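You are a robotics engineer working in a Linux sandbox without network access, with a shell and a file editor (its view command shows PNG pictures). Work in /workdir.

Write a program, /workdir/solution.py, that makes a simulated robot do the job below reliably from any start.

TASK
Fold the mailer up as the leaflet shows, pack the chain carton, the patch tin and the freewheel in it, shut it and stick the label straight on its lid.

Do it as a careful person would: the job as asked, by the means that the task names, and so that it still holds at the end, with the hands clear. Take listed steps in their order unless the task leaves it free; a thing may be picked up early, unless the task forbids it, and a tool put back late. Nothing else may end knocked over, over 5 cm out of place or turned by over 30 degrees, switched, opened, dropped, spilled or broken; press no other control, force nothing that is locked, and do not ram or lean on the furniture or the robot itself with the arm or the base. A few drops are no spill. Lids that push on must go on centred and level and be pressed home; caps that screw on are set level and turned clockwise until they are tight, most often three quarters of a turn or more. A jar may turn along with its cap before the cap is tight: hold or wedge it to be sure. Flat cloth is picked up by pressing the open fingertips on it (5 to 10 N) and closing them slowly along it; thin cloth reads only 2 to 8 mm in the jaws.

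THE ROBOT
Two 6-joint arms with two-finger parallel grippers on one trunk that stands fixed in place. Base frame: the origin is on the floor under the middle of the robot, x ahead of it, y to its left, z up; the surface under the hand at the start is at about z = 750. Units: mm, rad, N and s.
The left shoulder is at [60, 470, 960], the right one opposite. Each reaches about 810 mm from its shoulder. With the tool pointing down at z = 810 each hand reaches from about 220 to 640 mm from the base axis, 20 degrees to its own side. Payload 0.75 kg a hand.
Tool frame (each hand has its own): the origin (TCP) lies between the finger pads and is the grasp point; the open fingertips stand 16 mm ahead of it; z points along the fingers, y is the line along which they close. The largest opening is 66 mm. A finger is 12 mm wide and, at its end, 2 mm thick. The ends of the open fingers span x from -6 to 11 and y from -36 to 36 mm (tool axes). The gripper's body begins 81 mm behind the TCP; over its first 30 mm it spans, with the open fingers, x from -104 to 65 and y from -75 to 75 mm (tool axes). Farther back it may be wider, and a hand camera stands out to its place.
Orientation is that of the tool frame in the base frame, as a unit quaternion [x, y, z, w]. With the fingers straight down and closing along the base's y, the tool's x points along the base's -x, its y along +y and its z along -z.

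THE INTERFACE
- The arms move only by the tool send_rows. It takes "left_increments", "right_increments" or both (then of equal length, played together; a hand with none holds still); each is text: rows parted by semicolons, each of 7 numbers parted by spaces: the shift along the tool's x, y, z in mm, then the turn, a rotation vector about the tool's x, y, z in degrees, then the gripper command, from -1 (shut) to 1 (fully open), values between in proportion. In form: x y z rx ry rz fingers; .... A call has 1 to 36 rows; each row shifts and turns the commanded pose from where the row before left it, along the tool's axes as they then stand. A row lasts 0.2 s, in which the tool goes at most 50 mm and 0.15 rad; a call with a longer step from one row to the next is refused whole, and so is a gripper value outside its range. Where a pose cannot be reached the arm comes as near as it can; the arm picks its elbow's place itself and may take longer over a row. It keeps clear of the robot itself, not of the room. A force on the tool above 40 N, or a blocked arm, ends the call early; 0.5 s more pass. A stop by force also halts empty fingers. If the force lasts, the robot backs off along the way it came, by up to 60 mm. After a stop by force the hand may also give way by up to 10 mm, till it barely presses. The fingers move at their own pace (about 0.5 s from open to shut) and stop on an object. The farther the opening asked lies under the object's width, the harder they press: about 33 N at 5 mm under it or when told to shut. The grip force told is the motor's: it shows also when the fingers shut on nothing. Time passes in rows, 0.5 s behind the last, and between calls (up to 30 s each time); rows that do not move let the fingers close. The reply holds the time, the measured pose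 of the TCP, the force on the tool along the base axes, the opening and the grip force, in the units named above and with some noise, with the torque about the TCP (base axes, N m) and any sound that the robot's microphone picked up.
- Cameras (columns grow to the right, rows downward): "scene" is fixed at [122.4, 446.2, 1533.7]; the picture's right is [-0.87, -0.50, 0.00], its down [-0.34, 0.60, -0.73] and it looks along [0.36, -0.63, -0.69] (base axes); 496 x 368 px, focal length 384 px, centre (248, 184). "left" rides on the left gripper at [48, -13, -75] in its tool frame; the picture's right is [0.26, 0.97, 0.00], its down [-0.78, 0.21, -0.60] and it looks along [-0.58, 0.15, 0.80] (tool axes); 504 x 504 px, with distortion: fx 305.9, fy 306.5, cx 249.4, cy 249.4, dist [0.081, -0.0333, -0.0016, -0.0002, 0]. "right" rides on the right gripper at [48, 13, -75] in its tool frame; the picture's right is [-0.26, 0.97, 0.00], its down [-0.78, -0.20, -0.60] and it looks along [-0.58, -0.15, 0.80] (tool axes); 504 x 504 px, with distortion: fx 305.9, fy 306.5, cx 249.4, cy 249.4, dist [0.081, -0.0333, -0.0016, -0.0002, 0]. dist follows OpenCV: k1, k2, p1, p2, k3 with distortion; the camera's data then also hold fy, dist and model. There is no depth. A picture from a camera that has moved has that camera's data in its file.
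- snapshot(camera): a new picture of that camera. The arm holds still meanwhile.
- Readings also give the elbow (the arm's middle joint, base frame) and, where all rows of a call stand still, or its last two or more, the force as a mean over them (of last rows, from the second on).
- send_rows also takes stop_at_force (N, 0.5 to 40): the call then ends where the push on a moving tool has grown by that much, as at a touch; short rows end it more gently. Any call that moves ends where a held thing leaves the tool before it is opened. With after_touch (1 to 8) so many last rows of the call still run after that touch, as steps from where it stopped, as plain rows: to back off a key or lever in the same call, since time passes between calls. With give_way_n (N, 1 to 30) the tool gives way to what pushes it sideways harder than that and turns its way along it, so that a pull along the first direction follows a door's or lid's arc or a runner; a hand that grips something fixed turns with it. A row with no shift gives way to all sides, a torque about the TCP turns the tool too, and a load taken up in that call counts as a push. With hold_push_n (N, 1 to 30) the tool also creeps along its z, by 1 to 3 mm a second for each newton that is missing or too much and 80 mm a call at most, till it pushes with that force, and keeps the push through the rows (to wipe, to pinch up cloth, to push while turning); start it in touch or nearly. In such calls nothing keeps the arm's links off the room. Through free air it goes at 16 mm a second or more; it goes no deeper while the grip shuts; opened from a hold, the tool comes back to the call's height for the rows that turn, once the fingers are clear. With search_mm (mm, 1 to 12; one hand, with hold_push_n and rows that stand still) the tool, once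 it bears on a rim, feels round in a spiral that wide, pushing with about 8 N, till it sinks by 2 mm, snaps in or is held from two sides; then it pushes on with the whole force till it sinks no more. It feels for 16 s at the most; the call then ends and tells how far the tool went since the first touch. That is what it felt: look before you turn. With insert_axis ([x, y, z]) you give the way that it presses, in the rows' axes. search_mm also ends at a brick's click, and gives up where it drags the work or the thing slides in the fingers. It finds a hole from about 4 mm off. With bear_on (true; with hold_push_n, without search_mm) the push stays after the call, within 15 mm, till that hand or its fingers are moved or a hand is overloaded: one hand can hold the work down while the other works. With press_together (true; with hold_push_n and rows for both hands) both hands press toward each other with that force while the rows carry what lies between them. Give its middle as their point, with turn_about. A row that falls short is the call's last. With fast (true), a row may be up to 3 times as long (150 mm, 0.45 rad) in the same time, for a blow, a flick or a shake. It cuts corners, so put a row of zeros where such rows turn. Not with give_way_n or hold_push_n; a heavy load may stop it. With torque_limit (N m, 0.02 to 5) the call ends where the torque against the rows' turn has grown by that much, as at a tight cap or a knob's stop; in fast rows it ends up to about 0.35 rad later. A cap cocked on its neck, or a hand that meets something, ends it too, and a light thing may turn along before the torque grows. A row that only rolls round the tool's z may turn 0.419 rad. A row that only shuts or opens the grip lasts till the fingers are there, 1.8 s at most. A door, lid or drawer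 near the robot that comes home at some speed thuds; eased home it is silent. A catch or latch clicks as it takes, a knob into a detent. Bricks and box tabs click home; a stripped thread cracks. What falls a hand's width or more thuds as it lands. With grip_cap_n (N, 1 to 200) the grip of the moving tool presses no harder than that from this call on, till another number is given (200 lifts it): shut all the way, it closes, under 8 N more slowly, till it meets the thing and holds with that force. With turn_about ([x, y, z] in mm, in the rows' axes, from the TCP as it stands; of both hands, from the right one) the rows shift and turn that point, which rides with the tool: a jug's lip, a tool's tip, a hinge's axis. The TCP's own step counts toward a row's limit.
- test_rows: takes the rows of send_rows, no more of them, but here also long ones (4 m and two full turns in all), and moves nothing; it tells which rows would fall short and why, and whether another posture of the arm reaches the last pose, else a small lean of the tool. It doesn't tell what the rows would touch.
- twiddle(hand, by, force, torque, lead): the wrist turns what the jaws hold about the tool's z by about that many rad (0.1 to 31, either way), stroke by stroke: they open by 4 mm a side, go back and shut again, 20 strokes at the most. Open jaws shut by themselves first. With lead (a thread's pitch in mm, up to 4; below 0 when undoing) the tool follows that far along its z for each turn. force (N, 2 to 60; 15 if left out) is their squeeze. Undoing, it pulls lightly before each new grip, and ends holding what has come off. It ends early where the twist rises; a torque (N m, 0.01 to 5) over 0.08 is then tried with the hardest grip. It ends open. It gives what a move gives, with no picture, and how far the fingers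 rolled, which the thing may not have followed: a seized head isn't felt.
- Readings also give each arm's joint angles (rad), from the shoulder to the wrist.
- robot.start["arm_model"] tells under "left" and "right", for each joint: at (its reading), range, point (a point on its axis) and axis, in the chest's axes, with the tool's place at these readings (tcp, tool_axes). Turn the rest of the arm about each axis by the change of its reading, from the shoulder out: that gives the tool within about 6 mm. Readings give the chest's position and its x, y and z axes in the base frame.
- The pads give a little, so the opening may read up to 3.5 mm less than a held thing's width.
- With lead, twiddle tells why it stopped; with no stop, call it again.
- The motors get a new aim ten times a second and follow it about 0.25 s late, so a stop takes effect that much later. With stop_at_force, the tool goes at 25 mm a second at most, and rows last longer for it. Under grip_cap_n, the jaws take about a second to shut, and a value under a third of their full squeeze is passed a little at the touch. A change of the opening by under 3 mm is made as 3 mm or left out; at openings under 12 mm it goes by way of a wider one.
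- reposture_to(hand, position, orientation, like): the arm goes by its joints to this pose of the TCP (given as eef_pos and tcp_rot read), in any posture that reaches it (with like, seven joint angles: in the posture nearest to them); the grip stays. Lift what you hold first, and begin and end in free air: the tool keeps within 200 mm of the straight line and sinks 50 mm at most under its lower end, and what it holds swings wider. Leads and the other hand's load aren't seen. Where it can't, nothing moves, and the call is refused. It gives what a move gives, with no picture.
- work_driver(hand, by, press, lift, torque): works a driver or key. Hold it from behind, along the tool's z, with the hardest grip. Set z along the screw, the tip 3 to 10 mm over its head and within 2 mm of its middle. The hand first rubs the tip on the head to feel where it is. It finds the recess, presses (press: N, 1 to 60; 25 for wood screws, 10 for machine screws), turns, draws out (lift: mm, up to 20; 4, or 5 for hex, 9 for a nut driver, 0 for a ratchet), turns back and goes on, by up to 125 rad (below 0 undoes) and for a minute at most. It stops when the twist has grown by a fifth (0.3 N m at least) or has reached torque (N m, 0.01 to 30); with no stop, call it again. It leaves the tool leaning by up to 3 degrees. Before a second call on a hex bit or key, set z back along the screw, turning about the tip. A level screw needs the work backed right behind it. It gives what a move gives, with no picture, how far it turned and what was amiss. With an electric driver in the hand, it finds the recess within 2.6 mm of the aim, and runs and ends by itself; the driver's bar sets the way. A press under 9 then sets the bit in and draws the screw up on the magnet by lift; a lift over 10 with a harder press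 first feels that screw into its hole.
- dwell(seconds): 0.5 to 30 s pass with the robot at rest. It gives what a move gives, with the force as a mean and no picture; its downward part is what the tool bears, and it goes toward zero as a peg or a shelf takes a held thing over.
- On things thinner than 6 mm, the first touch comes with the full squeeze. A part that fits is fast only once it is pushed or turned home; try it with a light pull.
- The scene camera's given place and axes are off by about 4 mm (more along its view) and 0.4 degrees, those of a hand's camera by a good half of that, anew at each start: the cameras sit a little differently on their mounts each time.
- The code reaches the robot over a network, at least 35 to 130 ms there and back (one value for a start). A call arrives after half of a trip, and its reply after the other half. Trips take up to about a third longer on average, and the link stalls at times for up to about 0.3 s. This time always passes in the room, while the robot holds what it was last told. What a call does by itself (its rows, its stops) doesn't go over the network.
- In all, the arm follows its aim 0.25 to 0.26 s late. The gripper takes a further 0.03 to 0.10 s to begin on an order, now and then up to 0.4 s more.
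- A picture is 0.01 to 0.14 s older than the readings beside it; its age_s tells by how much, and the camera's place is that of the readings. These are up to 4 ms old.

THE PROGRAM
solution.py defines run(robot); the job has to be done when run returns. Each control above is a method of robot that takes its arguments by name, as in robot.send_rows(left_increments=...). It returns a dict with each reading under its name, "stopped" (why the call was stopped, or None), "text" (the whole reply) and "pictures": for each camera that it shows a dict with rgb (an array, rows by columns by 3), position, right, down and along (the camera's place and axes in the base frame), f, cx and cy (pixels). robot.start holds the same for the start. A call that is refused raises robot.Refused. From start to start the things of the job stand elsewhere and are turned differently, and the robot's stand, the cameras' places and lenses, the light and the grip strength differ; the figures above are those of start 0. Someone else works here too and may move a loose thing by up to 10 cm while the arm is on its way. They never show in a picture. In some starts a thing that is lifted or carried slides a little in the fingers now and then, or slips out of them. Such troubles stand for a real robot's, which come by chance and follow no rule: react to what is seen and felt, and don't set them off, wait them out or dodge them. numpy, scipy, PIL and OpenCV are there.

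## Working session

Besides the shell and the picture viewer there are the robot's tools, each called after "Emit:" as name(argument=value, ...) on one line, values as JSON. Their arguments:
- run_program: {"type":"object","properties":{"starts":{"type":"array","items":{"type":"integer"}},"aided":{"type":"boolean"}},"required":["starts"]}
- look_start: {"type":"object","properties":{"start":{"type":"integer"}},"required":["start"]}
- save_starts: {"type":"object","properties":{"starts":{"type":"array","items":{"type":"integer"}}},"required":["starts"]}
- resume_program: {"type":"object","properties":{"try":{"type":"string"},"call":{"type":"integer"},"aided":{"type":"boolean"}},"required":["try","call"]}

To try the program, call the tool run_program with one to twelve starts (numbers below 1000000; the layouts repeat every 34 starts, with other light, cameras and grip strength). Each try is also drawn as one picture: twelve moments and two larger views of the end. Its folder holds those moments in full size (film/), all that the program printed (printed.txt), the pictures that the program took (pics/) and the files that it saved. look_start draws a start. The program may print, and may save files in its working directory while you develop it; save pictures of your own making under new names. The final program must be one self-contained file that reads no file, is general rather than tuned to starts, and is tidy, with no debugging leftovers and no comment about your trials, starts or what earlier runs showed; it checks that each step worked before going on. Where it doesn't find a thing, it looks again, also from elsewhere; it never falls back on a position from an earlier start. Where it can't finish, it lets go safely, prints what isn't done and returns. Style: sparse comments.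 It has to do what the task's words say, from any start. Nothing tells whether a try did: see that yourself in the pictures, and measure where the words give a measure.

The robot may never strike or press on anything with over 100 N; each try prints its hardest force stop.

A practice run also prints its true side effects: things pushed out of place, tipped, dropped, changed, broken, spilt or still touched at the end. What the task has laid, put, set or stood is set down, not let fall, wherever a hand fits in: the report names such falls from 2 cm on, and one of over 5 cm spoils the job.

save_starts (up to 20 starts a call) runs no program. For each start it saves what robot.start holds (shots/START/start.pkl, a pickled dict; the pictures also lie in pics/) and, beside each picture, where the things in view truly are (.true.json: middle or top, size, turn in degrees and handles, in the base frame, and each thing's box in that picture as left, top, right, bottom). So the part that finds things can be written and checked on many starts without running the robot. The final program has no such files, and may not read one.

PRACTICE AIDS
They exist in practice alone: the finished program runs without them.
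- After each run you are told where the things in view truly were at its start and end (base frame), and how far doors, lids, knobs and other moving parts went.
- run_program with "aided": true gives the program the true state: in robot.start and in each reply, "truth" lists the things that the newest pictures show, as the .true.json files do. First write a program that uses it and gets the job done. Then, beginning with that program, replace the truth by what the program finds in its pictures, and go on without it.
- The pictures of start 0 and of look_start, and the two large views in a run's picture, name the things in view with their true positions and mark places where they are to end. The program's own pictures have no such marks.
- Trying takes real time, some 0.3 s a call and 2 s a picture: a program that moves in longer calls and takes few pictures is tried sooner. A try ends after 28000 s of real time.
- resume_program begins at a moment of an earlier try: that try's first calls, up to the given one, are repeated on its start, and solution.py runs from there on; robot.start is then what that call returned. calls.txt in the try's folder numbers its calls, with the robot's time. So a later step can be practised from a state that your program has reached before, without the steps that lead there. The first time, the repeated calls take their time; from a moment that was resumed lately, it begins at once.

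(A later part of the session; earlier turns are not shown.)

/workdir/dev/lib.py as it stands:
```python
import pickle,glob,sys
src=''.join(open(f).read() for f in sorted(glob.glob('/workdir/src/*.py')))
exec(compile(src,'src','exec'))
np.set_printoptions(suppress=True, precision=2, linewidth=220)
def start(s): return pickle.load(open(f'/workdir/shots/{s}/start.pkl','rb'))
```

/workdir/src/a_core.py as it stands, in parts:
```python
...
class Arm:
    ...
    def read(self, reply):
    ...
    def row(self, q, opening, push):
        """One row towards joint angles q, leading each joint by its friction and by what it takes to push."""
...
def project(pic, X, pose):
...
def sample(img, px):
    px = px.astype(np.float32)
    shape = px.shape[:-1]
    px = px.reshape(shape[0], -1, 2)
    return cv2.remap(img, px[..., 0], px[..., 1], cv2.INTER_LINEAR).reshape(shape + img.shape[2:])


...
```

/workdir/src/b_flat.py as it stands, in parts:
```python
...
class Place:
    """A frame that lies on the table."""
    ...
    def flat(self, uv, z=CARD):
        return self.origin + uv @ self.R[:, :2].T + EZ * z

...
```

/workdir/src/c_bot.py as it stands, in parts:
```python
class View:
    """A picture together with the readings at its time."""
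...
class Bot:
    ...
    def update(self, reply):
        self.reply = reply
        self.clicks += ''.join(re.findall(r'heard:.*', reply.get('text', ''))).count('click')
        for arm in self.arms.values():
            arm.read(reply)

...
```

Emit:
run_program(starts=[0,5,12,7], aided=true)

```text
start 0: the program ran to its end; ended at 60 s after 29 calls; force stops 0; side effects: none; picture: runs/086_start0/film.png
truly, at the start (base frame, mm): mailer middle [432.0, -256.0, 751.0], turned -90.0 degrees; chain carton middle [341.0, 152.0, 759.0], turned -83.0 degrees; mailer inside top [436.0, -256.0, 753.0], turned -90.0 degrees; patch tin middle [535.0, 88.0, 758.0], turned 38.0 degrees; freewheel middle [519.0, -24.0, 758.0], turned 11.0 degrees; label middle [598.0, -476.0, 825.0], turned -91.0 degrees; mailer right front ear middle [345.0, -371.0, 751.0], turned to -0.0 degrees (shut 90.0, open 0.0); mailer right outer wall middle [432.0, -381.0, 751.0], turned to -0.0 degrees (shut 90.0, open 0.0); mailer front wall middle [344.0, -256.0, 751.0], turned to 0.0 degrees (shut 90.0, open 0.0); mailer right wall top middle [432.0, -416.0, 751.0], turned to 0.0 degrees (shut 90.0, open 0.0); mailer right inner wall middle [432.0, -450.0, 751.0], turned to 0.0 degrees (shut 90.0, open 0.0); mailer left inner wall middle [431.0, -62.0, 751.0], turned to 0.0 degrees (shut 90.0, open 0.0); mailer left front ear middle [345.0, -141.0, 751.0], turned to -0.0 degrees (shut 90.0, open 0.0); mailer right back ear middle [518.0, -371.0, 751.0], turned to 0.0 degrees (shut 90.0, open 0.0); mailer left wall top middle [431.0, -96.0, 751.0], turned to 0.0 degrees (shut 90.0, open 0.0); mailer back wall middle [520.0, -256.0, 751.0], turned to -0.0 degrees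 (shut 90.0, open 0.0)
truly, at the end (base frame, mm): mailer middle [432.0, -256.0, 751.0], turned -90.0 degrees; chain carton middle [341.0, 152.0, 759.0], turned -83.0 degrees; mailer inside top [436.0, -256.0, 753.0], turned -90.0 degrees; patch tin middle [535.0, 88.0, 758.0], turned 38.0 degrees; freewheel middle [519.0, -24.0, 758.0], turned 11.0 degrees; label middle [598.0, -476.0, 825.0], turned -91.0 degrees; mailer right front ear middle [345.0, -371.0, 751.0], turned to -0.0 degrees (shut 90.0, open 0.0); mailer right outer wall middle [432.0, -381.0, 751.0], turned to -0.0 degrees (shut 90.0, open 0.0); mailer right wall top middle [432.0, -416.0, 751.0], turned to 0.0 degrees (shut 90.0, open 0.0); mailer front wall middle [344.0, -256.0, 751.0], turned to 0.0 degrees (shut 90.0, open 0.0); mailer right inner wall middle [432.0, -450.0, 751.0], turned to 0.0 degrees (shut 90.0, open 0.0); mailer right back ear middle [518.0, -371.0, 751.0], turned to 0.0 degrees (shut 90.0, open 0.0); mailer back wall middle [520.0, -256.0, 751.0], turned to -0.0 degrees (shut 90.0, open 0.0); mailer left front ear middle [345.0, -141.0, 751.0], turned to -0.0 degrees (shut 90.0, open 0.0); mailer right lid wing middle [606.0, -361.0, 751.0], turned to 0.0 degrees (shut 90.0, open 0.0); mailer left outer wall middle [432.0, -131.0, 751.0], turned to -0.0 degrees (shut 90.0, open 0.0)
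truly, parts that move: mailer right front ear turns from 90 (shut) to 0 (open) degrees: -0 at the start, -0 to -0 on the way, -0 at the end; mailer right outer wall turns from 90 (shut) to 0 (open) degrees: -0 at the start, -0 to -0 on the way, -0 at the end; mailer front wall turns from 90 (shut) to 0 (open) degrees: 0 at the start, 0 to 0 on the way, 0 at the end; mailer right wall top turns from 90 (shut) to 0 (open) degrees: 0 at the start, 0 to 0 on the way, 0 at the end; mailer right inner wall turns from 90 (shut) to 0 (open) degrees: 0 at the start, 0 to 0 on the way, 0 at the end; mailer left inner wall turns from 90 (shut) to 0 (open) degrees: 0 at the start, 0 to 0 on the way, 0 at the end; mailer left front ear turns from 90 (shut) to 0 (open) degrees: -0 at the start, -0 to -0 on the way, -0 at the end; mailer right back ear turns from 90 (shut) to 0 (open) degrees: 0 at the start, 0 to 0 on the way, 0 at the end
no fit right (0.03, -0.11, 2.16, 0.83, 1.47, 0.01)
no fit left (1.14, 0.51, 1.28, 0.17, 1.23, 1.03)
cal 6 [-1.2  4.2] 0.2 [0.7 0.9 1.3 1.2 1.1 0.6] 59.8 29

start 5: the program ran to its end; ended at 60 s after 29 calls; force stops 0; side effects: none; picture: runs/086_start5/film.png
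truly, at the start (base frame, mm): mailer middle [263.0, -184.0, 751.0], turned -101.0 degrees; chain carton middle [583.0, 157.0, 759.0], turned -55.0 degrees; mailer inside top [267.0, -185.0, 753.0], turned -101.0 degrees; patch tin middle [458.0, 130.0, 758.0], turned -125.0 degrees; freewheel middle [241.0, 92.0, 758.0], turned 60.0 degrees; label middle [386.0, -462.0, 825.0], turned -100.0 degrees; mailer right lid wing middle [414.0, -321.0, 751.0], turned to 0.0 degrees (shut 90.0, open 0.0); label feeder middle [426.0, -469.0, 787.0], turned -100.0 degrees; mailer right back ear middle [326.0, -314.0, 751.0], turned to 0.0 degrees (shut 90.0, open 0.0); mailer lid middle [434.0, -217.0, 751.0], turned to -0.0 degrees (shut 90.0, open 0.0); mailer back wall middle [349.0, -201.0, 751.0], turned to -0.0 degrees (shut 90.0, open 0.0); mailer right outer wall middle [239.0, -307.0, 751.0], turned to -0.0 degrees (shut 90.0, open 0.0); mailer right wall top middle [232.0, -341.0, 751.0], turned to 0.0 degrees (shut 90.0, open 0.0); mailer left inner wall middle [300.0, 6.0, 751.0], turned to 0.0 degrees (shut 90.0, open 0.0); mailer right inner wall middle [226.0, -375.0, 751.0], turned to 0.0 degrees (shut 90.0, open 0.0); mailer tuck flap middle [515.0, -233.0, 751.0], turned to -0.0 degrees (shut 90.0, open 0.0)
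truly, at the end (base frame, mm): mailer middle [263.0, -184.0, 751.0], turned -101.0 degrees; chain carton middle [583.0, 157.0, 759.0], turned -55.0 degrees; mailer inside top [267.0, -185.0, 753.0], turned -101.0 degrees; patch tin middle [458.0, 130.0, 758.0], turned -125.0 degrees; freewheel middle [241.0, 92.0, 758.0], turned 60.0 degrees; label middle [386.0, -462.0, 825.0], turned -100.0 degrees; label feeder middle [426.0, -469.0, 787.0], turned -100.0 degrees; mailer right lid wing middle [414.0, -321.0, 751.0], turned to 0.0 degrees (shut 90.0, open 0.0); mailer right back ear middle [326.0, -314.0, 751.0], turned to 0.0 degrees (shut 90.0, open 0.0); mailer lid middle [434.0, -217.0, 751.0], turned to -0.0 degrees (shut 90.0, open 0.0); mailer back wall middle [349.0, -201.0, 751.0], turned to -0.0 degrees (shut 90.0, open 0.0); mailer right outer wall middle [239.0, -307.0, 751.0], turned to -0.0 degrees (shut 90.0, open 0.0); mailer right wall top middle [232.0, -341.0, 751.0], turned to 0.0 degrees (shut 90.0, open 0.0); mailer tuck flap middle [515.0, -233.0, 751.0], turned to -0.0 degrees (shut 90.0, open 0.0); mailer right inner wall middle [226.0, -375.0, 751.0], turned to 0.0 degrees (shut 90.0, open 0.0); mailer left lid wing middle [454.0, -114.0, 751.0], turned to 0.0 degrees (shut 90.0, open 0.0)
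truly, parts that move: mailer right lid wing turns from 90 (shut) to 0 (open) degrees: 0 at the start, 0 to 0 on the way, 0 at the end; mailer right back ear turns from 90 (shut) to 0 (open) degrees: 0 at the start, 0 to 0 on the way, 0 at the end; mailer lid turns from 90 (shut) to 0 (open) degrees: -0 at the start, -0 to -0 on the way, -0 at the end; mailer back wall turns from 90 (shut) to 0 (open) degrees: -0 at the start, -0 to -0 on the way, -0 at the end; mailer right outer wall turns from 90 (shut) to 0 (open) degrees: -0 at the start, -0 to -0 on the way, -0 at the end; mailer right wall top turns from 90 (shut) to 0 (open) degrees: 0 at the start, 0 to 0 on the way, 0 at the end; mailer left inner wall turns from 90 (shut) to 0 (open) degrees: 0 at the start, 0 to 0 on the way, 0 at the end; mailer right inner wall turns from 90 (shut) to 0 (open) degrees: 0 at the start, 0 to 0 on the way, 0 at the end
no fit left (0.78, 0.78, 0.78, 0.32, 1.78, -0.96)
cal 7 [ 2.  -0.9] 0.0 [0.5 1.5 1.3 0.6 0.2 0.3 0.6] 59.9 29

start 12: the program ran to its end; ended at 60 s after 29 calls; force stops 0; side effects: none; picture: runs/086_start12/film.png
truly, at the start (base frame, mm): mailer middle [306.0, -210.0, 751.0], turned -58.0 degrees; chain carton middle [537.0, 195.0, 759.0], turned -149.0 degrees; mailer inside top [310.0, -207.0, 753.0], turned -58.0 degrees; patch tin middle [308.0, 220.0, 758.0], turned -173.0 degrees; freewheel middle [250.0, 81.0, 758.0], turned -179.0 degrees; label middle [311.0, -612.0, 825.0], turned -70.0 degrees; mailer left lid wing middle [399.0, -28.0, 751.0], turned to 0.0 degrees (shut 90.0, open 0.0); mailer left back ear middle [319.0, -66.0, 751.0], turned to 0.0 degrees (shut 90.0, open 0.0); mailer right back ear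 middle [440.0, -262.0, 751.0], turned to 0.0 degrees (shut 90.0, open 0.0); mailer right outer wall middle [372.0, -316.0, 751.0], turned to -0.0 degrees (shut 90.0, open 0.0); mailer right wall top middle [390.0, -345.0, 751.0], turned to 0.0 degrees (shut 90.0, open 0.0); mailer right inner wall middle [408.0, -375.0, 751.0], turned to 0.0 degrees (shut 90.0, open 0.0); mailer left wall top middle [222.0, -74.0, 751.0], turned to 0.0 degrees (shut 90.0, open 0.0); mailer left outer wall middle [240.0, -103.0, 751.0], turned to -0.0 degrees (shut 90.0, open 0.0); mailer left inner wall middle [204.0, -45.0, 751.0], turned to 0.0 degrees (shut 90.0, open 0.0); mailer lid middle [455.0, -118.0, 751.0], turned to -0.0 degrees (shut 90.0, open 0.0)
truly, at the end (base frame, mm): mailer middle [306.0, -210.0, 751.0], turned -58.0 degrees; chain carton middle [537.0, 195.0, 759.0], turned -149.0 degrees; mailer inside top [310.0, -207.0, 753.0], turned -58.0 degrees; patch tin middle [308.0, 220.0, 758.0], turned -173.0 degrees; freewheel middle [250.0, 81.0, 758.0], turned -179.0 degrees; label middle [311.0, -612.0, 825.0], turned -70.0 degrees; mailer right wall top middle [390.0, -345.0, 751.0], turned to 0.0 degrees (shut 90.0, open 0.0); mailer right inner wall middle [408.0, -375.0, 751.0], turned to 0.0 degrees (shut 90.0, open 0.0); mailer right outer wall middle [372.0, -316.0, 751.0], turned to -0.0 degrees (shut 90.0, open 0.0); mailer right back ear middle [440.0, -262.0, 751.0], turned to 0.0 degrees (shut 90.0, open 0.0); mailer right front ear middle [293.0, -353.0, 751.0], turned to -0.0 degrees (shut 90.0, open 0.0); mailer right lid wing middle [510.0, -207.0, 751.0], turned to 0.0 degrees (shut 90.0, open 0.0); mailer back wall middle [381.0, -163.0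, 751.0], turned to -0.0 degrees (shut 90.0, open 0.0); mailer front wall middle [232.0, -256.0, 751.0], turned to 0.0 degrees (shut 90.0, open 0.0); label feeder middle [349.0, -599.0, 787.0], turned -70.0 degrees; mailer lid middle [455.0, -118.0, 751.0], turned to -0.0 degrees (shut 90.0, open 0.0)
truly, parts that move: mailer left lid wing turns from 90 (shut) to 0 (open) degrees: 0 at the start, 0 to 0 on the way, 0 at the end; mailer left back ear turns from 90 (shut) to 0 (open) degrees: 0 at the start, 0 to 0 on the way, 0 at the end; mailer right back ear turns from 90 (shut) to 0 (open) degrees: 0 at the start, 0 to 0 on the way, 0 at the end; mailer right outer wall turns from 90 (shut) to 0 (open) degrees: -0 at the start, -0 to -0 on the way, -0 at the end; mailer right wall top turns from 90 (shut) to 0 (open) degrees: 0 at the start, 0 to 0 on the way, 0 at the end; mailer right inner wall turns from 90 (shut) to 0 (open) degrees: 0 at the start, 0 to 0 on the way, 0 at the end; mailer left wall top turns from 90 (shut) to 0 (open) degrees: 0 at the start, 0 to 0 on the way, 0 at the end; mailer left outer wall turns from 90 (shut) to 0 (open) degrees: -0 at the start, -0 to -0 on the way, -0 at the end
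no fit left (0.78, 0.78, 0.78, 0.32, 1.78, -0.96)
cal 7 [ 5.7 -0.4] -0.0 [1.  1.6 2.6 0.9 1.3 1.1 0.6] 60.3 29

start 7: the program ran to its end; ended at 60 s after 29 calls; force stops 0; side effects: none; picture: runs/086_start7/film.png
truly, at the start (base frame, mm): mailer middle [320.0, -212.0, 751.0], turned -122.0 degrees; chain carton middle [524.0, 204.0, 759.0], turned 116.0 degrees; mailer inside top [323.0, -214.0, 753.0], turned -122.0 degrees; patch tin middle [577.0, -25.0, 758.0], turned -35.0 degrees; freewheel middle [402.0, 127.0, 758.0], turned 2.0 degrees; label middle [458.0, -502.0, 825.0], turned -123.0 degrees; mailer left inner wall middle [424.0, -48.0, 751.0], turned to 0.0 degrees (shut 90.0, open 0.0); mailer left front ear middle [308.0, -69.0, 751.0], turned to -0.0 degrees (shut 90.0, open 0.0); mailer left wall top middle [405.0, -77.0, 751.0], turned to 0.0 degrees (shut 90.0, open 0.0); mailer left outer wall middle [387.0, -106.0, 751.0], turned to -0.0 degrees (shut 90.0, open 0.0); mailer back wall middle [395.0, -259.0, 751.0], turned to -0.0 degrees (shut 90.0, open 0.0); mailer left back ear middle [455.0, -161.0, 751.0], turned to 0.0 degrees (shut 90.0, open 0.0); mailer front wall middle [246.0, -165.0, 751.0], turned to 0.0 degrees (shut 90.0, open 0.0); mailer right back ear middle [332.0, -355.0, 751.0], turned to 0.0 degrees (shut 90.0, open 0.0); mailer lid middle [468.0, -305.0, 751.0], turned to -0.0 degrees (shut 90.0, open 0.0); mailer right outer wall middle [253.0, -318.0, 751.0], turned to -0.0 degrees (shut 90.0, open 0.0)
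truly, at the end (base frame, mm): mailer middle [320.0, -212.0, 751.0], turned -122.0 degrees; chain carton middle [524.0, 204.0, 759.0], turned 116.0 degrees; mailer inside top [323.0, -214.0, 753.0], turned -122.0 degrees; freewheel middle [402.0, 127.0, 758.0], turned 2.0 degrees; label middle [458.0, -502.0, 825.0], turned -123.0 degrees; mailer right lid wing middle [412.0, -394.0, 751.0], turned to 0.0 degrees (shut 90.0, open 0.0); mailer right back ear middle [332.0, -355.0, 751.0], turned to 0.0 degrees (shut 90.0, open 0.0); mailer lid middle [468.0, -305.0, 751.0], turned to -0.0 degrees (shut 90.0, open 0.0); mailer back wall middle [395.0, -259.0, 751.0], turned to -0.0 degrees (shut 90.0, open 0.0); mailer right outer wall middle [253.0, -318.0, 751.0], turned to -0.0 degrees (shut 90.0, open 0.0); mailer tuck flap middle [538.0, -349.0, 751.0], turned to -0.0 degrees (shut 90.0, open 0.0); mailer right wall top middle [235.0, -347.0, 751.0], turned to 0.0 degrees (shut 90.0, open 0.0); label feeder middle [492.0, -524.0, 787.0], turned -123.0 degrees; mailer right inner wall middle [217.0, -376.0, 751.0], turned to 0.0 degrees (shut 90.0, open 0.0); mailer left lid wing middle [524.0, -216.0, 751.0], turned to 0.0 degrees (shut 90.0, open 0.0); mailer left back ear middle [455.0, -161.0, 751.0], turned to 0.0 degrees (shut 90.0, open 0.0)
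truly, parts that move: mailer left inner wall turns from 90 (shut) to 0 (open) degrees: 0 at the start, 0 to 0 on the way, 0 at the end; mailer left front ear turns from 90 (shut) to 0 (open) degrees: -0 at the start, -0 to -0 on the way, -0 at the end; mailer left wall top turns from 90 (shut) to 0 (open) degrees: 0 at the start, 0 to 0 on the way, 0 at the end; mailer left outer wall turns from 90 (shut) to 0 (open) degrees: -0 at the start, -0 to -0 on the way, -0 at the end; mailer back wall turns from 90 (shut) to 0 (open) degrees: -0 at the start, -0 to -0 on the way, -0 at the end; mailer left back ear turns from 90 (shut) to 0 (open) degrees: 0 at the start, 0 to 0 on the way, 0 at the end; mailer front wall turns from 90 (shut) to 0 (open) degrees: 0 at the start, 0 to 0 on the way, 0 at the end; mailer right back ear turns from 90 (shut) to 0 (open) degrees: 0 at the start, 0 to 0 on the way, 0 at the end
cal 8 [8.1 3.5] 0.5 [0.7 0.6 0.4 0.6 1.  0.9 0.6 1.2] 59.6 29
```

```bash
cd /workdir; ls -lt --time-style=full-iso runs/*/log.pkl | head -5;  ls -lt --time-style=full-iso runs/08[6-9]*/pics/00[0-4]*.png | head -20
```

```text
-rw-r--r-- 1 agent agent 12120938 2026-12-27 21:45:23.131516123 +0000 runs/086_start12/log.pkl
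-rw-r--r-- 1 agent agent 12118242 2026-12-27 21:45:21.115516026 +0000 runs/086_start0/log.pkl
-rw-r--r-- 1 agent agent 12120219 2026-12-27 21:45:17.787515867 +0000 runs/086_start7/log.pkl
-rw-r--r-- 1 agent agent 12119785 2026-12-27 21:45:11.047515545 +0000 runs/086_start5/log.pkl
-rw-r--r-- 1 agent agent  6952502 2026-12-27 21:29:50.920676112 +0000 runs/085_start19/log.pkl
-rw-r--r-- 1 agent agent 312269 1970-01-01 00:00:00.000000000 +0000 runs/086_start0/pics/000_left.png
-rw-r--r-- 1 agent agent 374600 1970-01-01 00:00:00.000000000 +0000 runs/086_start0/pics/000_right.png
-rw-r--r-- 1 agent agent 321139 1970-01-01 00:00:00.000000000 +0000 runs/086_start0/pics/000_scene.png
-rw-r--r-- 1 agent agent 395197 1970-01-01 00:00:00.000000000 +0000 runs/086_start0/pics/003_right.png
-rw-r--r-- 1 agent agent 350343 1970-01-01 00:00:00.000000000 +0000 runs/086_start12/pics/000_left.png
-rw-r--r-- 1 agent agent 385071 1970-01-01 00:00:00.000000000 +0000 runs/086_start12/pics/000_right.png
-rw-r--r-- 1 agent agent 256311 1970-01-01 00:00:00.000000000 +0000 runs/086_start12/pics/000_scene.png
-rw-r--r-- 1 agent agent 402278 1970-01-01 00:00:00.000000000 +0000 runs/086_start12/pics/003_right.png
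-rw-r--r-- 1 agent agent 343182 1970-01-01 00:00:00.000000000 +0000 runs/086_start5/pics/000_left.png
-rw-r--r-- 1 agent agent 306761 1970-01-01 00:00:00.000000000 +0000 runs/086_start5/pics/000_right.png
-rw-r--r-- 1 agent agent 284030 1970-01-01 00:00:00.000000000 +0000 runs/086_start5/pics/000_scene.png
-rw-r--r-- 1 agent agent 335849 1970-01-01 00:00:00.000000000 +0000 runs/086_start5/pics/003_right.png
-rw-r--r-- 1 agent agent 375948 1970-01-01 00:00:00.000000000 +0000 runs/086_start7/pics/000_left.png
-rw-r--r-- 1 agent agent 305350 1970-01-01 00:00:00.000000000 +0000 runs/086_start7/pics/000_right.png
-rw-r--r-- 1 agent agent 294140 1970-01-01 00:00:00.000000000 +0000 runs/086_start7/pics/000_scene.png
-rw-r--r-- 1 agent agent 322893 1970-01-01 00:00:00.000000000 +0000 runs/086_start7/pics/003_right.png
```

```bash
cd /workdir; cat > dev/sv.py <<'E'
exec(open('/workdir/dev/lib.py').read())
def load(run):
    run=glob.glob('/workdir/runs/'+run)[0]
    L=pickle.load(open(run+'/log.pkl','rb')); st,states=pickle.load(open(run+'/states.pkl','rb'))
    return L,states
def survey(run):
    L,states=load(run); S=states[max(states)]
    class R0: start=L[0][3]
    b=Bot(R0); T={}
    for h,a in b.arms.items(): a.offset,a.mount=S['arms'][h]['offset'],S['arms'][h]['mount']
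    views=[]
    for n,name,k,r in L:
        for t in r.get('truth',[]): T[t['name']]=t
        if 'left_eef_pos' in r: b.update(r)
        if name=='snapshot': views.append(View(r['pictures'][k['camera']],b.arms.get(k['camera'])))
    return b,views,T
E
python - <<'E'
exec(open('/workdir/dev/sv.py').read())
rows=[]
for s in (0,5,12):
    b,V,T=survey('086_start%d'%s)
    rows.append(np.hstack([cv2.resize(V[i].pic['rgb'],None,fx=.62,fy=.62,interpolation=cv2.INTER_AREA) for i in (4,5,10,11,12)]))
cv2.imwrite('/workdir/tmp/m.png',np.vstack(rows)[...,::-1])
E
```

```text
(no output)
```

View /workdir/tmp/m.png

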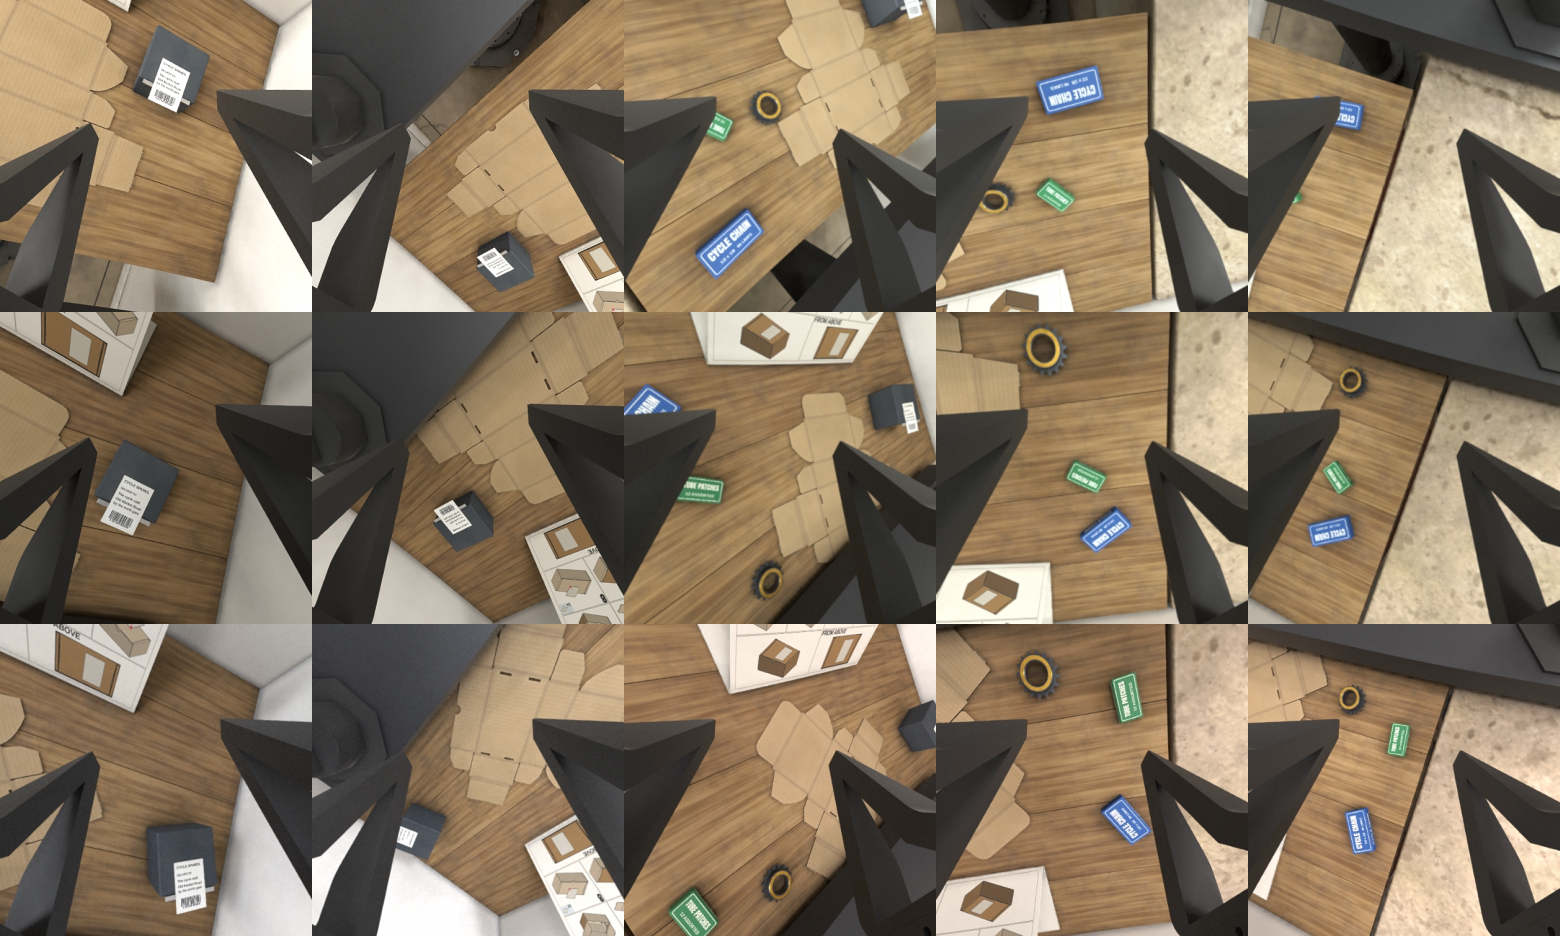

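```bash
cd /workdir; python - <<'E'
exec(open('/workdir/dev/sv.py').read())
rows=[]
for s in (0,5,12,7):
    b,V,T=survey('086_start%d'%s); row=[]
    for n,z,idx in (('chain carton',18,(11,12)),('patch tin',17,(10,11)),('freewheel',17,(10,11,12)),('label',75,(4,5))):
        t=T[n]; pl=Place(*t['centre'][:2],np.radians(t['yaw'])); ax=np.arange(-66,66,.8)
        for i in idx:
            v=V[i]; im=sample(v.pic['rgb'],project(v.pic,pl.flat(np.stack(np.meshgrid(ax,-ax),-1),z),v.pose)).copy()
            row.append(im)
    rows.append(np.hstack(row))
cv2.imwrite('/workdir/tmp/m.png',np.vstack(rows)[...,::-1])
E
```

```text
(no output)
```

View /workdir/tmp/m.png

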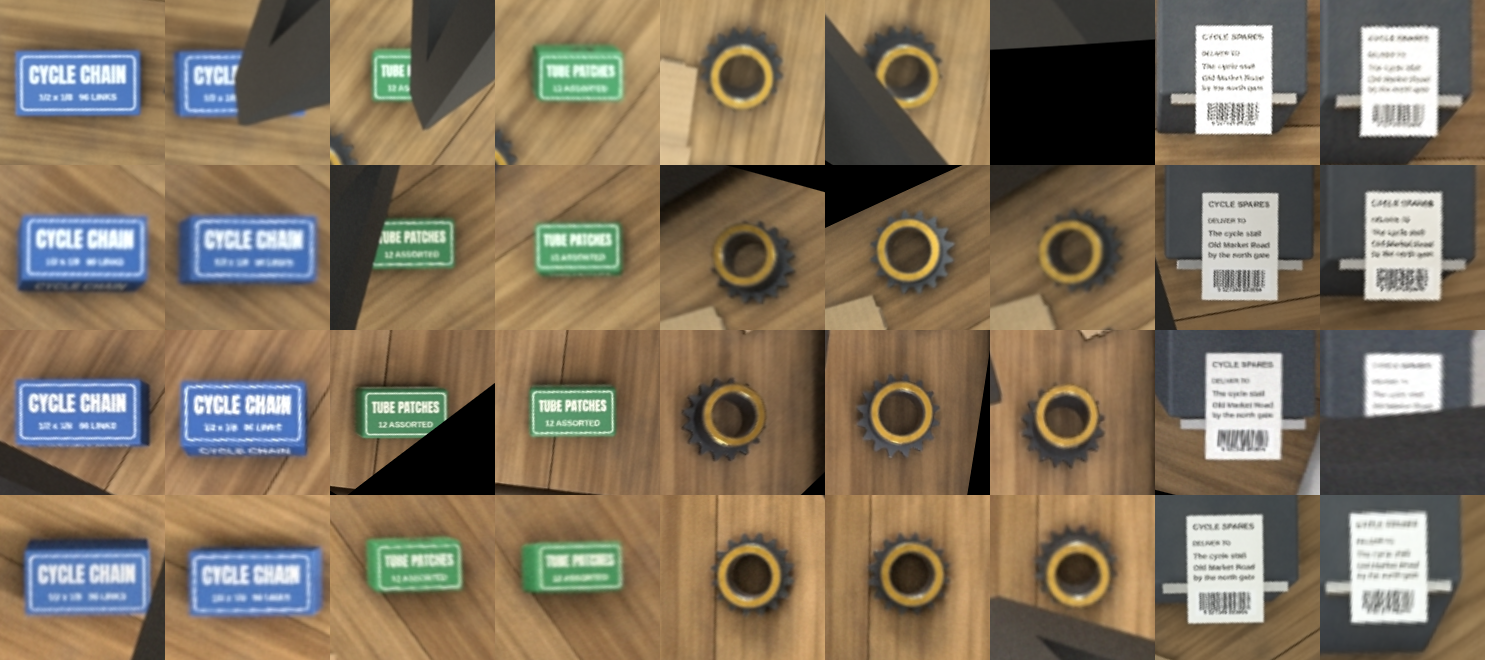

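```bash
cd /workdir; for r in 067 075 076 077 079 082; do echo "=== $r"; sed -n '/^TRAY=/,$p' runs/${r}_start19/solution.py | tail -n +2; done; head -c 2500 runs/067_start19/printed.txt
```

```text
=== 067
=== 075
=== 076
=== 077
PEEK=('guide','down')
@guarded
def run(b,robot,V):
    b.folds.update(TRAY)
    b.stand_by(-1); b.free_side(1); b.hold_side(1,8,80); b.sense()
    g=(120,190,90,1)
    b.pinch(-1,'left wing',g); b.guide(-1,'left wing',g,{'lid':-62}); b.wait(6); b.guide(-1,'left wing',g,{'lid':-30}); b.let_go(-1)
    b.free_side(1); b.stand_by(1); b.stand_by(-1); b.sense('lid back')
    for n in ITEMS:
        b.pack(n,item(b,n)); b.stand_by(-1); b.sense(n); inbox(b)
=== 079
PEEK=('down','wing','guide','wings in','at flap','free','tuck','shut')
@guarded
def run(b,robot,V):
    for n in ITEMS:
        b.pack(n,item(b,n)); b.stand_by(-1); b.sense(n); inbox(b)
    b.pinch(1,b.on_flap(1),40); b.guide_flap(1,lid=8,flap=50); b.sense()
    b.crease_wing(-1); b.sense()
    b.pinch(-1,b.on_flap(-1),24); b.let_go(1,24); b.sense()
    b.enter_wings(); b.sense()
    b.tuck(); b.stand_by(1); b.stand_by(-1); b.sense()
=== 082
PEEK=('astride','free','tuck','shut')
@guarded
def run(b,robot,V):
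    b.tuck(); b.stand_by(1); b.stand_by(-1); b.sense(); b.wait(20); b.sense()
251 closed r [197.4   2.1   5.5] e[1.8 2.1 2.2] F[12 -7 12] w54 [371 -4 751 y-89 t0] FW90 LBE102 LFE90 RFE92 
253 pried r [194.7   1.4  24.7] e[ 1.8  1.5 -2.6] F[ 7  0 -6] w54 [371 -4 751 y-89 t0] FW90 LBE102 LFE90 RFE92 RIW6 ROW3 RWT6 
257 side r [193.8  -0.3  36.7] e[ 4.5 -0.3 -2.7] F[-5  7 -4] w53 [371 -4 751 y-89 t0] FW90 LBE102 LFE90 RFE92 RIW6 ROW8 RWT6 
259 side r [189.3  -1.1  49.3] e[ 6.9 -1.1 -5.3] F[ 0  3 -6] w53 [371 -4 751 y-89 t0] FW90 LBE102 LFE90 RFE92 RIW10 ROW9 RWT10 
261 side r [177.    1.8  68.5] e[ 4.6  1.8 -4. ] F[ 1  0 -6] w53 [371 -4 751 y-89 t0] FW90 LBE102 LFE90 RFE92 RIW13 ROW16 RWT14 
263 side r [154.2   2.1  92.2] e[ 2.2  2.1 -2.3] F[ 0  1 -5] w53 [371 -4 751 y-89 t0] FW90 LBE102 LFE90 RFE92 RIW9 ROW36 RWT10 
265 side r [125.4   1.7 106.8] e[ 1.1  2.1 -1.5] F[-3  3 -5] w53 [372 -4 751 y-89 t0] FW90 LBE102 LFE90 RFE92 RIW8 ROW53 RWT9 
267 side r [ 96.    2.2 109.6] e[2.1 2.8 1.3] F[ 6 -5  1] w53 [372 -4 751 y-89 t0] FW90 LBE102 LFE90 RFE92 RIW7 ROW70 RWT7 
269 side r [ 58.6   2.9 102.1] e[ 4.2  3.1 -0.3] F[10 -5  1] w53 [372 -4 751 y-89 t0] FW90 LBE102 LFE90 RFE92 RIW7 ROW90 RWT8 
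277 == side [371 -3 751 y-89 t0] LBE102 LFE90 RBE102 RFE92 ROW48 
285 pinched l [-90.9  95.7  31. ] e[-6.1  3.4 -1.5] F[-9 -4  7] w3 [372 -4 751 y-90 t0] FW90 LBE81 RBE102 RFE92 ROW48 
287 half l [-99.5  54.4  47.9] e[-10.3   8.4   0.9] F[ 3 14  4] w2 [365 -2 751 y-85 t0] BW38 FW90 LBE81 LFE90 RBE102 RFE92 ROW48 
291 raise l [-90.5  35.2  47.2] e[-0.7 12.8 13.5] F[-6  3 17] w2 [342 -11 752 y-85 t0] BW34 LBE83 LFE90 RFE92 ROW47 
294 == back [341 -11 752 y-85 t0] BW33 FW90 LBE84 LFE90 
297 == lean [280 -16 759 y-84 t8] BW15 LBE89 LFE90 
297 L l [-89.3  90.   33.2] e[-1.   6.8  1.4] F[-1  3 10] w2 [280 -16 759 y-84 t8] BW15 LBE89 LFE90 
301 roll r [82.7 -1.9 19.7] e[-3.3  2.1  1.7] F[ 3 -3  4] w40 [277 -15 752 y-84 t0] BW4 FW90 LBE90 RBE102 RFE94 RIW54 ROW90 RWT100 
303 squeezed r [90.6 -5.1 23.3] e[ 0.6 -1.1 -1.7] F[-10   5  -5] w9 [274 -16 753 y-84 t2] BW5 FW90 LBE90 RBE102 RFE90 RIW110 ROW90 RWT70 
   [90.0, 70.4, 109.7] tab u87.0 z2.3 w 8.6 g 14.4 
305 low r [90.7 -3.3 11.3] e[0.7 0.7 0.3] F[ 1 -2  4] w8 [274 -16 757 y-84 t6] BW8 FW90 LBE90 RBE102 RFE90 RIW110 ROW90 RWT70 
   [90.0, 70.1, 110.0] tab u87.0 z2.3 w 8.3 g 21.9 
307 push r [91.3 -4.3  9.2] e[ 1.3 -0.3 -1.8] F[-2  1  6] w8 [274 -17 755 y-84 t4] BW6 FW90 LBE90 RBE102 RFE90 RIW110 ROW90 RWT71 
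   [90.0, 70.7, 109.5] tab u87.1 z2.2 w 8.3 g 22.5 
!! 309 right hand would fall short: row 2.. (row
```

```bash
cd /workdir; for r in 060 061 062 063 064 065 066 067 068 069 070 071 072 073 074 075 076; do echo "=== $r $(grep -c . runs/${r}_start19/printed.txt) $(head -c 12 runs/${r}_start19/printed.txt)"; done | tr '\n' ' '; echo; for r in 066 067 075 076; do echo "=== $r"; awk '/^def run\(b,robot,V\)/{f=1} f' runs/${r}_start19/solution.py; done; cat dev/e31.py dev/e33.py
```

```text
=== 060 10 335 squeezed === 061 13 299 ==  [365 === 062 13 214 ==  [383 === 063 8 241 a r [83. === 064 7 257 a r [88. === 065 4 257 a r [ 87 === 066 15 257 a r [91. === 067 54 251 closed r === 068 14 282 ==  [371 === 069 8 320 r0 r [16 === 070 6 320 r r [222 === 071 23 282 ==  [371 === 072 49 306 eased l  === 073 29 319 r r [132 === 074 30 322 r r [116 === 075 12 365 open r [ === 076 35 394 ==  [367 
=== 066
def run(b,robot,V):
    R=b.tool(1,0,-12,180)
    b.do(1,[(b.at(1,90,-4,8),R,24)],4,rest=1); b.note('a'); side(b)
    for w in (12,9,6,0):
        b.do(1,[(None,None,w)],4,rest=4); side(b)
    b.wait(3); side(b)
    for f in (10,25,40):
        b.do(1,[(None,None,None,-f*EZ)],4,rest=3); side(b)
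    b.do(1,[(None,None,None,0*EZ)],4,rest=3); side(b)
    b.do(1,[(None,None,30)],4,rest=4); side(b)
    b.do(1,[(None,None,0)],4,rest=8,cap=6); side(b); b.wait(3); side(b)
    b.do(1,[(None,None,30)],4,rest=4,cap=200); side(b)
=== 067
def run(b,robot,V):
    b.lift_side(1,180); b.stand_by(1,150); b.stand_by(-1,150); b.sense('side')
    b.hold(1,45,4,150,(15,-15,177)); b.take_back_ear(-1); b.raise_wall(-1,BACK); b.stand_by(1,150); b.sense('back')
    b.do(-1,[(*b.on_ear(-1,BACK,93,90,b.tool(-1,0,-22,180),37,36),0,-12*EZ)],3,rest=1); b.sense('lean'); b.note('L')
    b.folds['back']=90
    if DRY: b.folds.update({'right outer':0,'right top':0,'right inner':0})
    b.roll_side(1); b.click_tabs(1); b.sense()
=== 075
def run(b,robot,V):
    s=1
    b.do(s,[(None,None,None,0*EZ),(None,None,24),(None,)],rest=2); b.note('open'); side(b)
    b.do(s,[(b.at(s,90,-4,80),),(None,None,0),(b.at(s,88,-4,80),)],12,rest=2)
    b.do(s,[(b.at(s,88,-4,69),)],4)
    for f in (8,16,24,32):
        b.do(s,[(None,None,None,-f*EZ)],rest=2); b.note('push')
    b.do(s,[(None,None,None,0*EZ),(b.at(s,88,-4,85),)],12); b.look('right')
    b.do(-1,[(None,None,None,0*EZ),(None,None,30)],rest=3); b.sense('let go'); side(b)
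=== 076
def run(b,robot,V):
    b.hold_side(1)
    p,R=b.arms['left'].aim
    b.do(-1,[(p-50*R[:,2],),(b.at(-1,130,-25,100),)],15); b.sense()
    b.lift_side(-1,180); b.sense('lifted')
    if DRY: b.folds.update({'left outer':0,'left top':0,'left inner':0})
    b.upright_side(-1); b.curl_side(-1,(-12,15,35,55)); b.curl_side(-1,(75,95)); b.roll_side(-1); b.click_tabs(-1); b.stand_by(-1)
    b.do(1,[(None,None,30,0*EZ),(None,),(b.at(1,90,-4,80),)],12); b.stand_by(1); b.sense()
QUIET=('closed','pried')
@guarded
def run(b,robot,V):
    if not DRY: truedrag(b,Place(360,5,-np.pi/2))
    b.sense()
    b.fold_back_ear(1); b.stand_by(1,100); b.stand_by(-1,100); b.sense('RB')
    b.fold_back_ear(-1); b.stand_by(-1,100); b.sense('LB')
    b.hold(1,20,-76,25,(35,10,-139)); b.stand_ear(-1,FRONT,-20)
    b.hold(1,30,-25,25,(35,10,-139)); b.sense()
    b.raise_wall(-1,FRONT)
    b.unfold_front_ear(-1); b.stand_by(-1,120)
    b.hold(1,32,24,25,(25,8,-112)); b.sense('unfolded'); b.folds['front']=42; b.overfold_front(-1,156,15); b.stand_by(-1,120); b.sense('front')
    if b.folds['front']<70: return
    b.hold(1,66,23,25,(31,7,-82)); b.fold_front_ear(-1); b.stand_by(-1,120); b.stand_by(1,120); b.sense('LF')
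    b.hold(-1,66,23,120,(31,7,-82)); b.fold_front_ear(1); b.stand_by(1,120); b.sense('RF')
    b.lift_side(1,85); b.stand_by(1,150); b.stand_by(-1,150); b.sense('side')
    b.hold(1,27,12,150,(11,-20,-137)); b.take_back_ear(-1); b.raise_wall(-1,BACK); b.sense('back')
QUIET=()
@guarded
def run(b,robot,V):
    b.stand_by(-1,150)
    b.hold(1,27,12,150,(11,-20,-137)); b.take_back_ear(-1); b.raise_wall(-1,BACK)
    b.do(-1,[(*b.on_ear(-1,BACK,94,90,b.tool(-1,3,-22,180),37,36),0,-13*EZ)],3,rest=1); b.note('push')
    b.do(1,[(None,None,None,0*EZ),(b.at(1,45,5,60),),(b.at(1,90,-10,130),)],15); b.stand_by(1,150); b.sense('back')
    b.do(-1,[b.on_ear(-1,BACK,94,90,b.tool(-1,-2,-22,180),37,36)],3,rest=1); b.note('lean')
    b.folds['back']=90
    if DRY: b.folds.update({'right outer':0,'right top':0,'right inner':0})
    b.roll_side(1); b.sense()
```

```bash
cd /workdir; for r in 072 074; do echo "=== $r"; awk '/^def run\(b,robot,V\)/{f=1} f' runs/${r}_start19/solution.py; done; cut -c1-150 runs/074_start19/printed.txt; cut -c1-150 runs/076_start19/printed.txt | grep -v side; grep -l "fold_back_ear(1)" runs/*/solution.py | tail -3
```

```text
=== 072
def run(b,robot,V):
    s=-1; firm=(*b.arms['left'].aim,None,-18*EZ); firm=(firm[0]+b.towards(1,0,-1,-1),)+firm[1:]
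    b.do(s, [(*b.about_back(b.arms[HAND[s]].pose, -5), None, -8 * EZ)], rest=2); b.note('eased')
    b.do(1,[(None,None,None,0*EZ),(b.at(1,52,-4,50),),(b.at(1,100,-20,135),)],15); b.stand_by(1,150); b.sense('back')
    if not DRY and not 78<b.folds['back']<90: return
    if DRY: b.folds.update({'right outer':0,'right top':0,'right inner':0})
    b.upright_side(1); b.do(-1,[firm],rest=2); b.note('firm'); b.roll_side(1); b.look('right'); b.click_tabs(1); b.sense()
=== 074
def run(b,robot,V):
    if DRY: b.folds.update({'right outer':0,'right top':0,'right inner':0})
    b.roll_side(1); b.look('right'); b.click_tabs(1); b.sense()
322 r r [116.    0.7  76.9] e[-0.2  2.1  1.9] F[13 -5  4] w54 [368 0 752 y-89 t0] BW92 LBE90 LFE89 RFE92 RIW7 RLW-9 ROW90 RWT9 
325 r r [110.8   0.9  75.3] e[-0.1  2.4  2.8] F[17 -7  9] w54 [368 0 751 y-89 t0] BW92 LBE90 LFE89 RFE98 RIW11 RLW-9 ROW91 RWT20 
328 r r [107.    1.3  72.2] e[0.3 2.7 3.9] F[11 -5 10] w55 [368 0 751 y-89 t0] BW92 LBE90 LFE89 RFE98 RIW13 RLW-6 ROW91 RWT40 
331 r r [103.1   1.2  66.9] e[-1.1  2.6  4. ] F[ 8 -5 11] w55 [368 0 751 y-89 t0] BW92 LBE90 LFE89 RFE98 RIW12 RLW-3 ROW91 RWT63 
334 r r [103.2   1.3  65.2] e[-0.5  2.7  8.2] F[ 7 -4 18] w55 [368 0 751 y-89 t0] BW92 LBE90 LFE89 RFE93 RIW15 RLW-3 ROW90 RWT67 
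337 r r [103.2   1.8  62.2] e[-2.1  3.2 10.8] F[ 1 -4 20] w56 [368 0 751 y-89 t0] BW92 LBE90 LFE89 RFE92 RIW31 ROW90 RWT70 
341 r r [95.5  1.5 49. ] e[-2.1  3.   3.8] F[ 7 -5  3] w56 [368 0 751 y-89 t0] BW91 LBE90 LFE89 RFE92 RIW34 ROW89 RWT96 
344 r r [87.   1.8 41.9] e[-2.8  3.5  4.7] F[ 7 -5  4] w53 [368 0 751 y-89 t0] BW91 LBE90 LFE89 RFE92 RIW38 ROW89 RWT96 
347 r r [84.   1.3 31.6] e[-3.   3.1  4.9] F[ 6 -5  4] w51 [368 0 751 y-89 t0] BW91 LBE89 LFE89 RFE90 RIW47 ROW89 RWT98 
350 r r [82.5  0.9 22.3] e[-3.5  2.9  4.3] F[ 6 -5  4] w40 [368 0 751 y-89 t0] BW91 FW90 LBE89 LFE89 RFE90 RIW57 ROW89 RWT98 
350 roll r [82.5  0.9 22.3] e[-3.5  2.9  4.3] F[ 6 -5  4] w40 [368 0 751 y-89 t0] BW91 FW90 LBE89 LFE89 RFE90 RIW57 ROW89 RWT98 
353 squeezed r [84.4 -3.3 26.8] e[-5.6  0.7  1.8] F[-14   6  -6] w18 [367 -2 754 y-90 t2] BW91 FW89 LBE89 LFE89 LOW2 RFE90 RIW89 ROW89 RWT80 
   tab u73.9 z2.8
356 low r [89.3  0.4 16.6] e[-0.7  4.4  5.6] F[ 2 -3 13] w8 [368 -2 751 y-89 t0] BW91 FW89 LBE89 LFE89 RFE90 RIW111 ROW90 RWT69 
   tab u87.0 z2.4
358 push r [89.5  0.6 16.4] e[-0.5  4.7  5.4] F[-1 -1 22] w8 [368 -2 751 y-89 t0] BW91 FW89 LBE88 LFE89 RFE90 RIW110 ROW90 RWT70 
   tab u86.9 z2.3
360 push r [90.   0.1 15.7] e[-0.1  4.1  4.7] F[-2  4 26] w8 [368 -2 751 y-89 t0] BW91 FW89 LBE88 LFE89 RFE90 RIW109 ROW90 RWT71 
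   tab u87.0 z2.2
362 push r [90.2 -0.9 12.6] e[0.1 3.1 1.6] F[-10   9  27] w8 [367 -2 751 y-89 t0] BW91 FW89 LBE88 LFE89 RFE90 RIW106 ROW90 RWT74 
   tab u87.1 z1.9
364 low r [93.1 -3.9  5.6] e[ 3.   0.1 -5.4] F[-2  1  1] w8 [366 -6 752 y-89 t0] BW91 FW89 LBE87 LFE88 RFE90 RIW102 ROW90 RWT78 
   tab u87.0 z1.4
366 push r [93.  -3.9  5.3] e[ 3.   0.1 -5.7] F[ 1  1 11] w8 [366 -6 751 y-89 t0] BW91 FW89 LBE87 LFE88 RFE90 RIW102 ROW90 RWT78 
   tab u87.0 z1.4
368 push r [93.3 -3.8  5.2] e[ 3.3  0.2 -5.8] F[-8  8 19] w8 [366 -6 751 y-89 t0] BW91 FW89 LBE87 LFE88 RFE90 RIW101 ROW90 RWT79 
   tab u87.0 z1.3
370 push r [93.5 -3.8  5.1] e[ 3.4  0.2 -5.9] F[-14  12  29] w8 [366 -6 751 y-89 t0] BW91 FW89 LBE87 LFE88 RFE90 RIW100 ROW90 RWT80 heard: click, clic
   tab u87.0 z1.2
FAILED the tabs do not click
394 ==  [367 0 752 y-89 t0] BW90 FW89 LBE89 LFE89 RIW94 ROW90 RWT87 
400 closed l [-197.5    1.2    4. ] e[-1.9  1.2  0.7] F[-13  -8  10] w50 [367 -1 752 y-89 t0] BW90 FW90 LFE89 RIW94 ROW90 RWT87 
402 pried l [-193.8    1.8   28.3] e[-0.8  1.8  1. ] F[-7 -1 -5] w50 [367 -1 751 y-89 t0] BW90 FW90 LFE89 LIW8 LOW3 LWT9 RIW94 ROW90 RWT87 
422 == lifted [367 -2 752 y-89 t0] BW90 FW90 LOW49 RIW93 ROW90 RWT87 
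426 upright l [-133.6   -1.3   87.1] e[-2.1  0.2  1.9] F[-7 -5  2] w56 [367 -2 752 y-89 t0] FW90 LBE90 LFE90 LIW4 LOW87 LWT4 RIW93 ROW90 RWT87 
429 curl l [-104.6   -3.9   69.4] e[ 2.1 -2.5  1.1] F[-8 -7  6] w56 [367 -2 751 y-89 t0] LBE92 LFE90 LIW10 LOW90 LWT57 RFE90 RIW93 ROW90 RWT87 
432 curl l [-103.3   -3.1   57.2] e[ 0.5 -1.7  0.1] F[ 1 -1  8] w56 [367 -2 751 y-89 t0] FW90 LBE92 LFE90 LIW9 LOW90 LWT99 RIW93 ROW90 RWT87 
436 curl l [-86.4  -0.3  42.8] e[3.4 1.4 5.6] F[-3 -2  3] w54 [367 -2 751 y-89 t0] FW90 LBE92 LFE90 LIW29 LOW90 LWT99 RIW93 ROW90 RWT87 
441 squeezed l [-85.7  -2.1  24.2] e[1.3 1.9 5.2] F[ 9  5 -4] w17 [367 -2 752 y-89 t0] FW90 LBE90 LFE90 LIW90 LOW89 LWT79 RIW93 ROW90 RWT87 
   tab u74.5 z2.8
443 low l [-89.2  -0.5  22.8] e[-1.2  3.5  8.8] F[-5 -4 16] w8 [367 -2 751 y-89 t0] FW90 LBE90 LFE90 LIW109 LOW90 LWT71 RIW93 ROW90 RWT88 
   tab u87.0 z2.2
445 low l [-90.5  -3.3  11.3] e[-2.5  0.7  1.3] F[ 1 -1  9] w8 [367 -1 751 y-89 t0] BW90 FW90 LBE90 LFE90 LIW100 LOW90 LWT80 RIW92 ROW90 RWT88 heard: 
   tab u87.1 z1.2
447 push l [-90.8  -3.1  10.8] e[-2.8  0.9  0.8] F[ 3  2 26] w8 [367 -1 751 y-89 t0] BW90 FW90 LBE90 LFE90 LIW99 LOW90 LWT81 RIW92 ROW90 RWT88 
   tab u87.0 z1.1
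451 push l [-89.   -2.2  66.6] e[-1.   1.8 -1.4] F[11  9 27] w0 [366 -1 751 y-89 t0] FW90 LBE90 LFE90 LIW85 LOW90 LWT95 RIW92 ROW90 RWT88 
   tab u86.6 z-0.5
455 low l [-90.4  -2.4  13.8] e[-2.4  1.6 -0.2] F[0 0 3] w8 [366 -1 752 y-89 t0] BW90 FW90 LBE90 LFE90 LIW86 LOW90 LWT94 RIW92 ROW90 RWT88 
   tab u87.0 z-0.5
457 low l [-90.2  -2.   11.9] e[-2.1  2.   1.9] F[-2 -1  9] w8 [366 -1 751 y-89 t0] BW90 FW90 LBE90 LFE90 LIW87 LOW90 LWT94 RIW92 ROW90 RWT88 
   tab u87.0 z-0.4
459 push l [-90.6  -2.2  10.5] e[-2.6  1.8  0.5] F[ 9  7 25] w8 [366 -1 751 y-89 t0] BW90 FW90 LBE90 LFE90 LIW87 LOW90 LWT94 RIW92 ROW90 RWT88 
   tab u87.1 z-0.4
463 push l [-90.6  -2.7  67. ] e[-2.6  1.3 -1. ] F[ 4  5 27] w0 [366 -1 751 y-89 t0] FW90 LBE90 LFE90 LIW87 LOW90 LWT94 RIW92 ROW90 RWT88 
   tab u87.0 z-0.4
467 low l [-89.9  -2.7  14.3] e[-1.9  1.3  0.3] F[-1  0  6] w8 [366 -2 751 y-89 t0] BW90 FW90 LBE90 LFE90 LIW87 LOW90 LWT94 RIW92 ROW90 RWT89 
   tab u87.0 z-0.4
469 low l [-89.6  -2.2  12. ] e[-1.5  1.8  2. ] F[ 0  0 12] w8 [366 -2 751 y-89 t0] BW90 FW90 LBE90 LFE90 LIW88 LOW90 LWT93 RIW92 ROW90 RWT89 
   tab u87.0 z-0.3
471 push l [-90.3  -2.4  10.6] e[-2.3  1.6  0.6] F[ 7  6 24] w8 [366 -2 751 y-89 t0] BW90 FW90 LBE90 LFE90 LIW87 LOW90 LWT93 RIW92 ROW90 RWT89 
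   tab u87.1 z-0.3
475 push l [-91.9  -3.7  67. ] e[-3.9  0.3 -1. ] F[ 3  4 30] w0 [366 -2 751 y-89 t0] FW90 LBE90 LFE90 LIW87 LOW90 LWT92 RIW92 ROW90 RWT89 
   tab u85.7 z-0.2
FAILED the tabs do not click
runs/044_start19/solution.py
runs/045_start19/solution.py
runs/055_start19/solution.py
```

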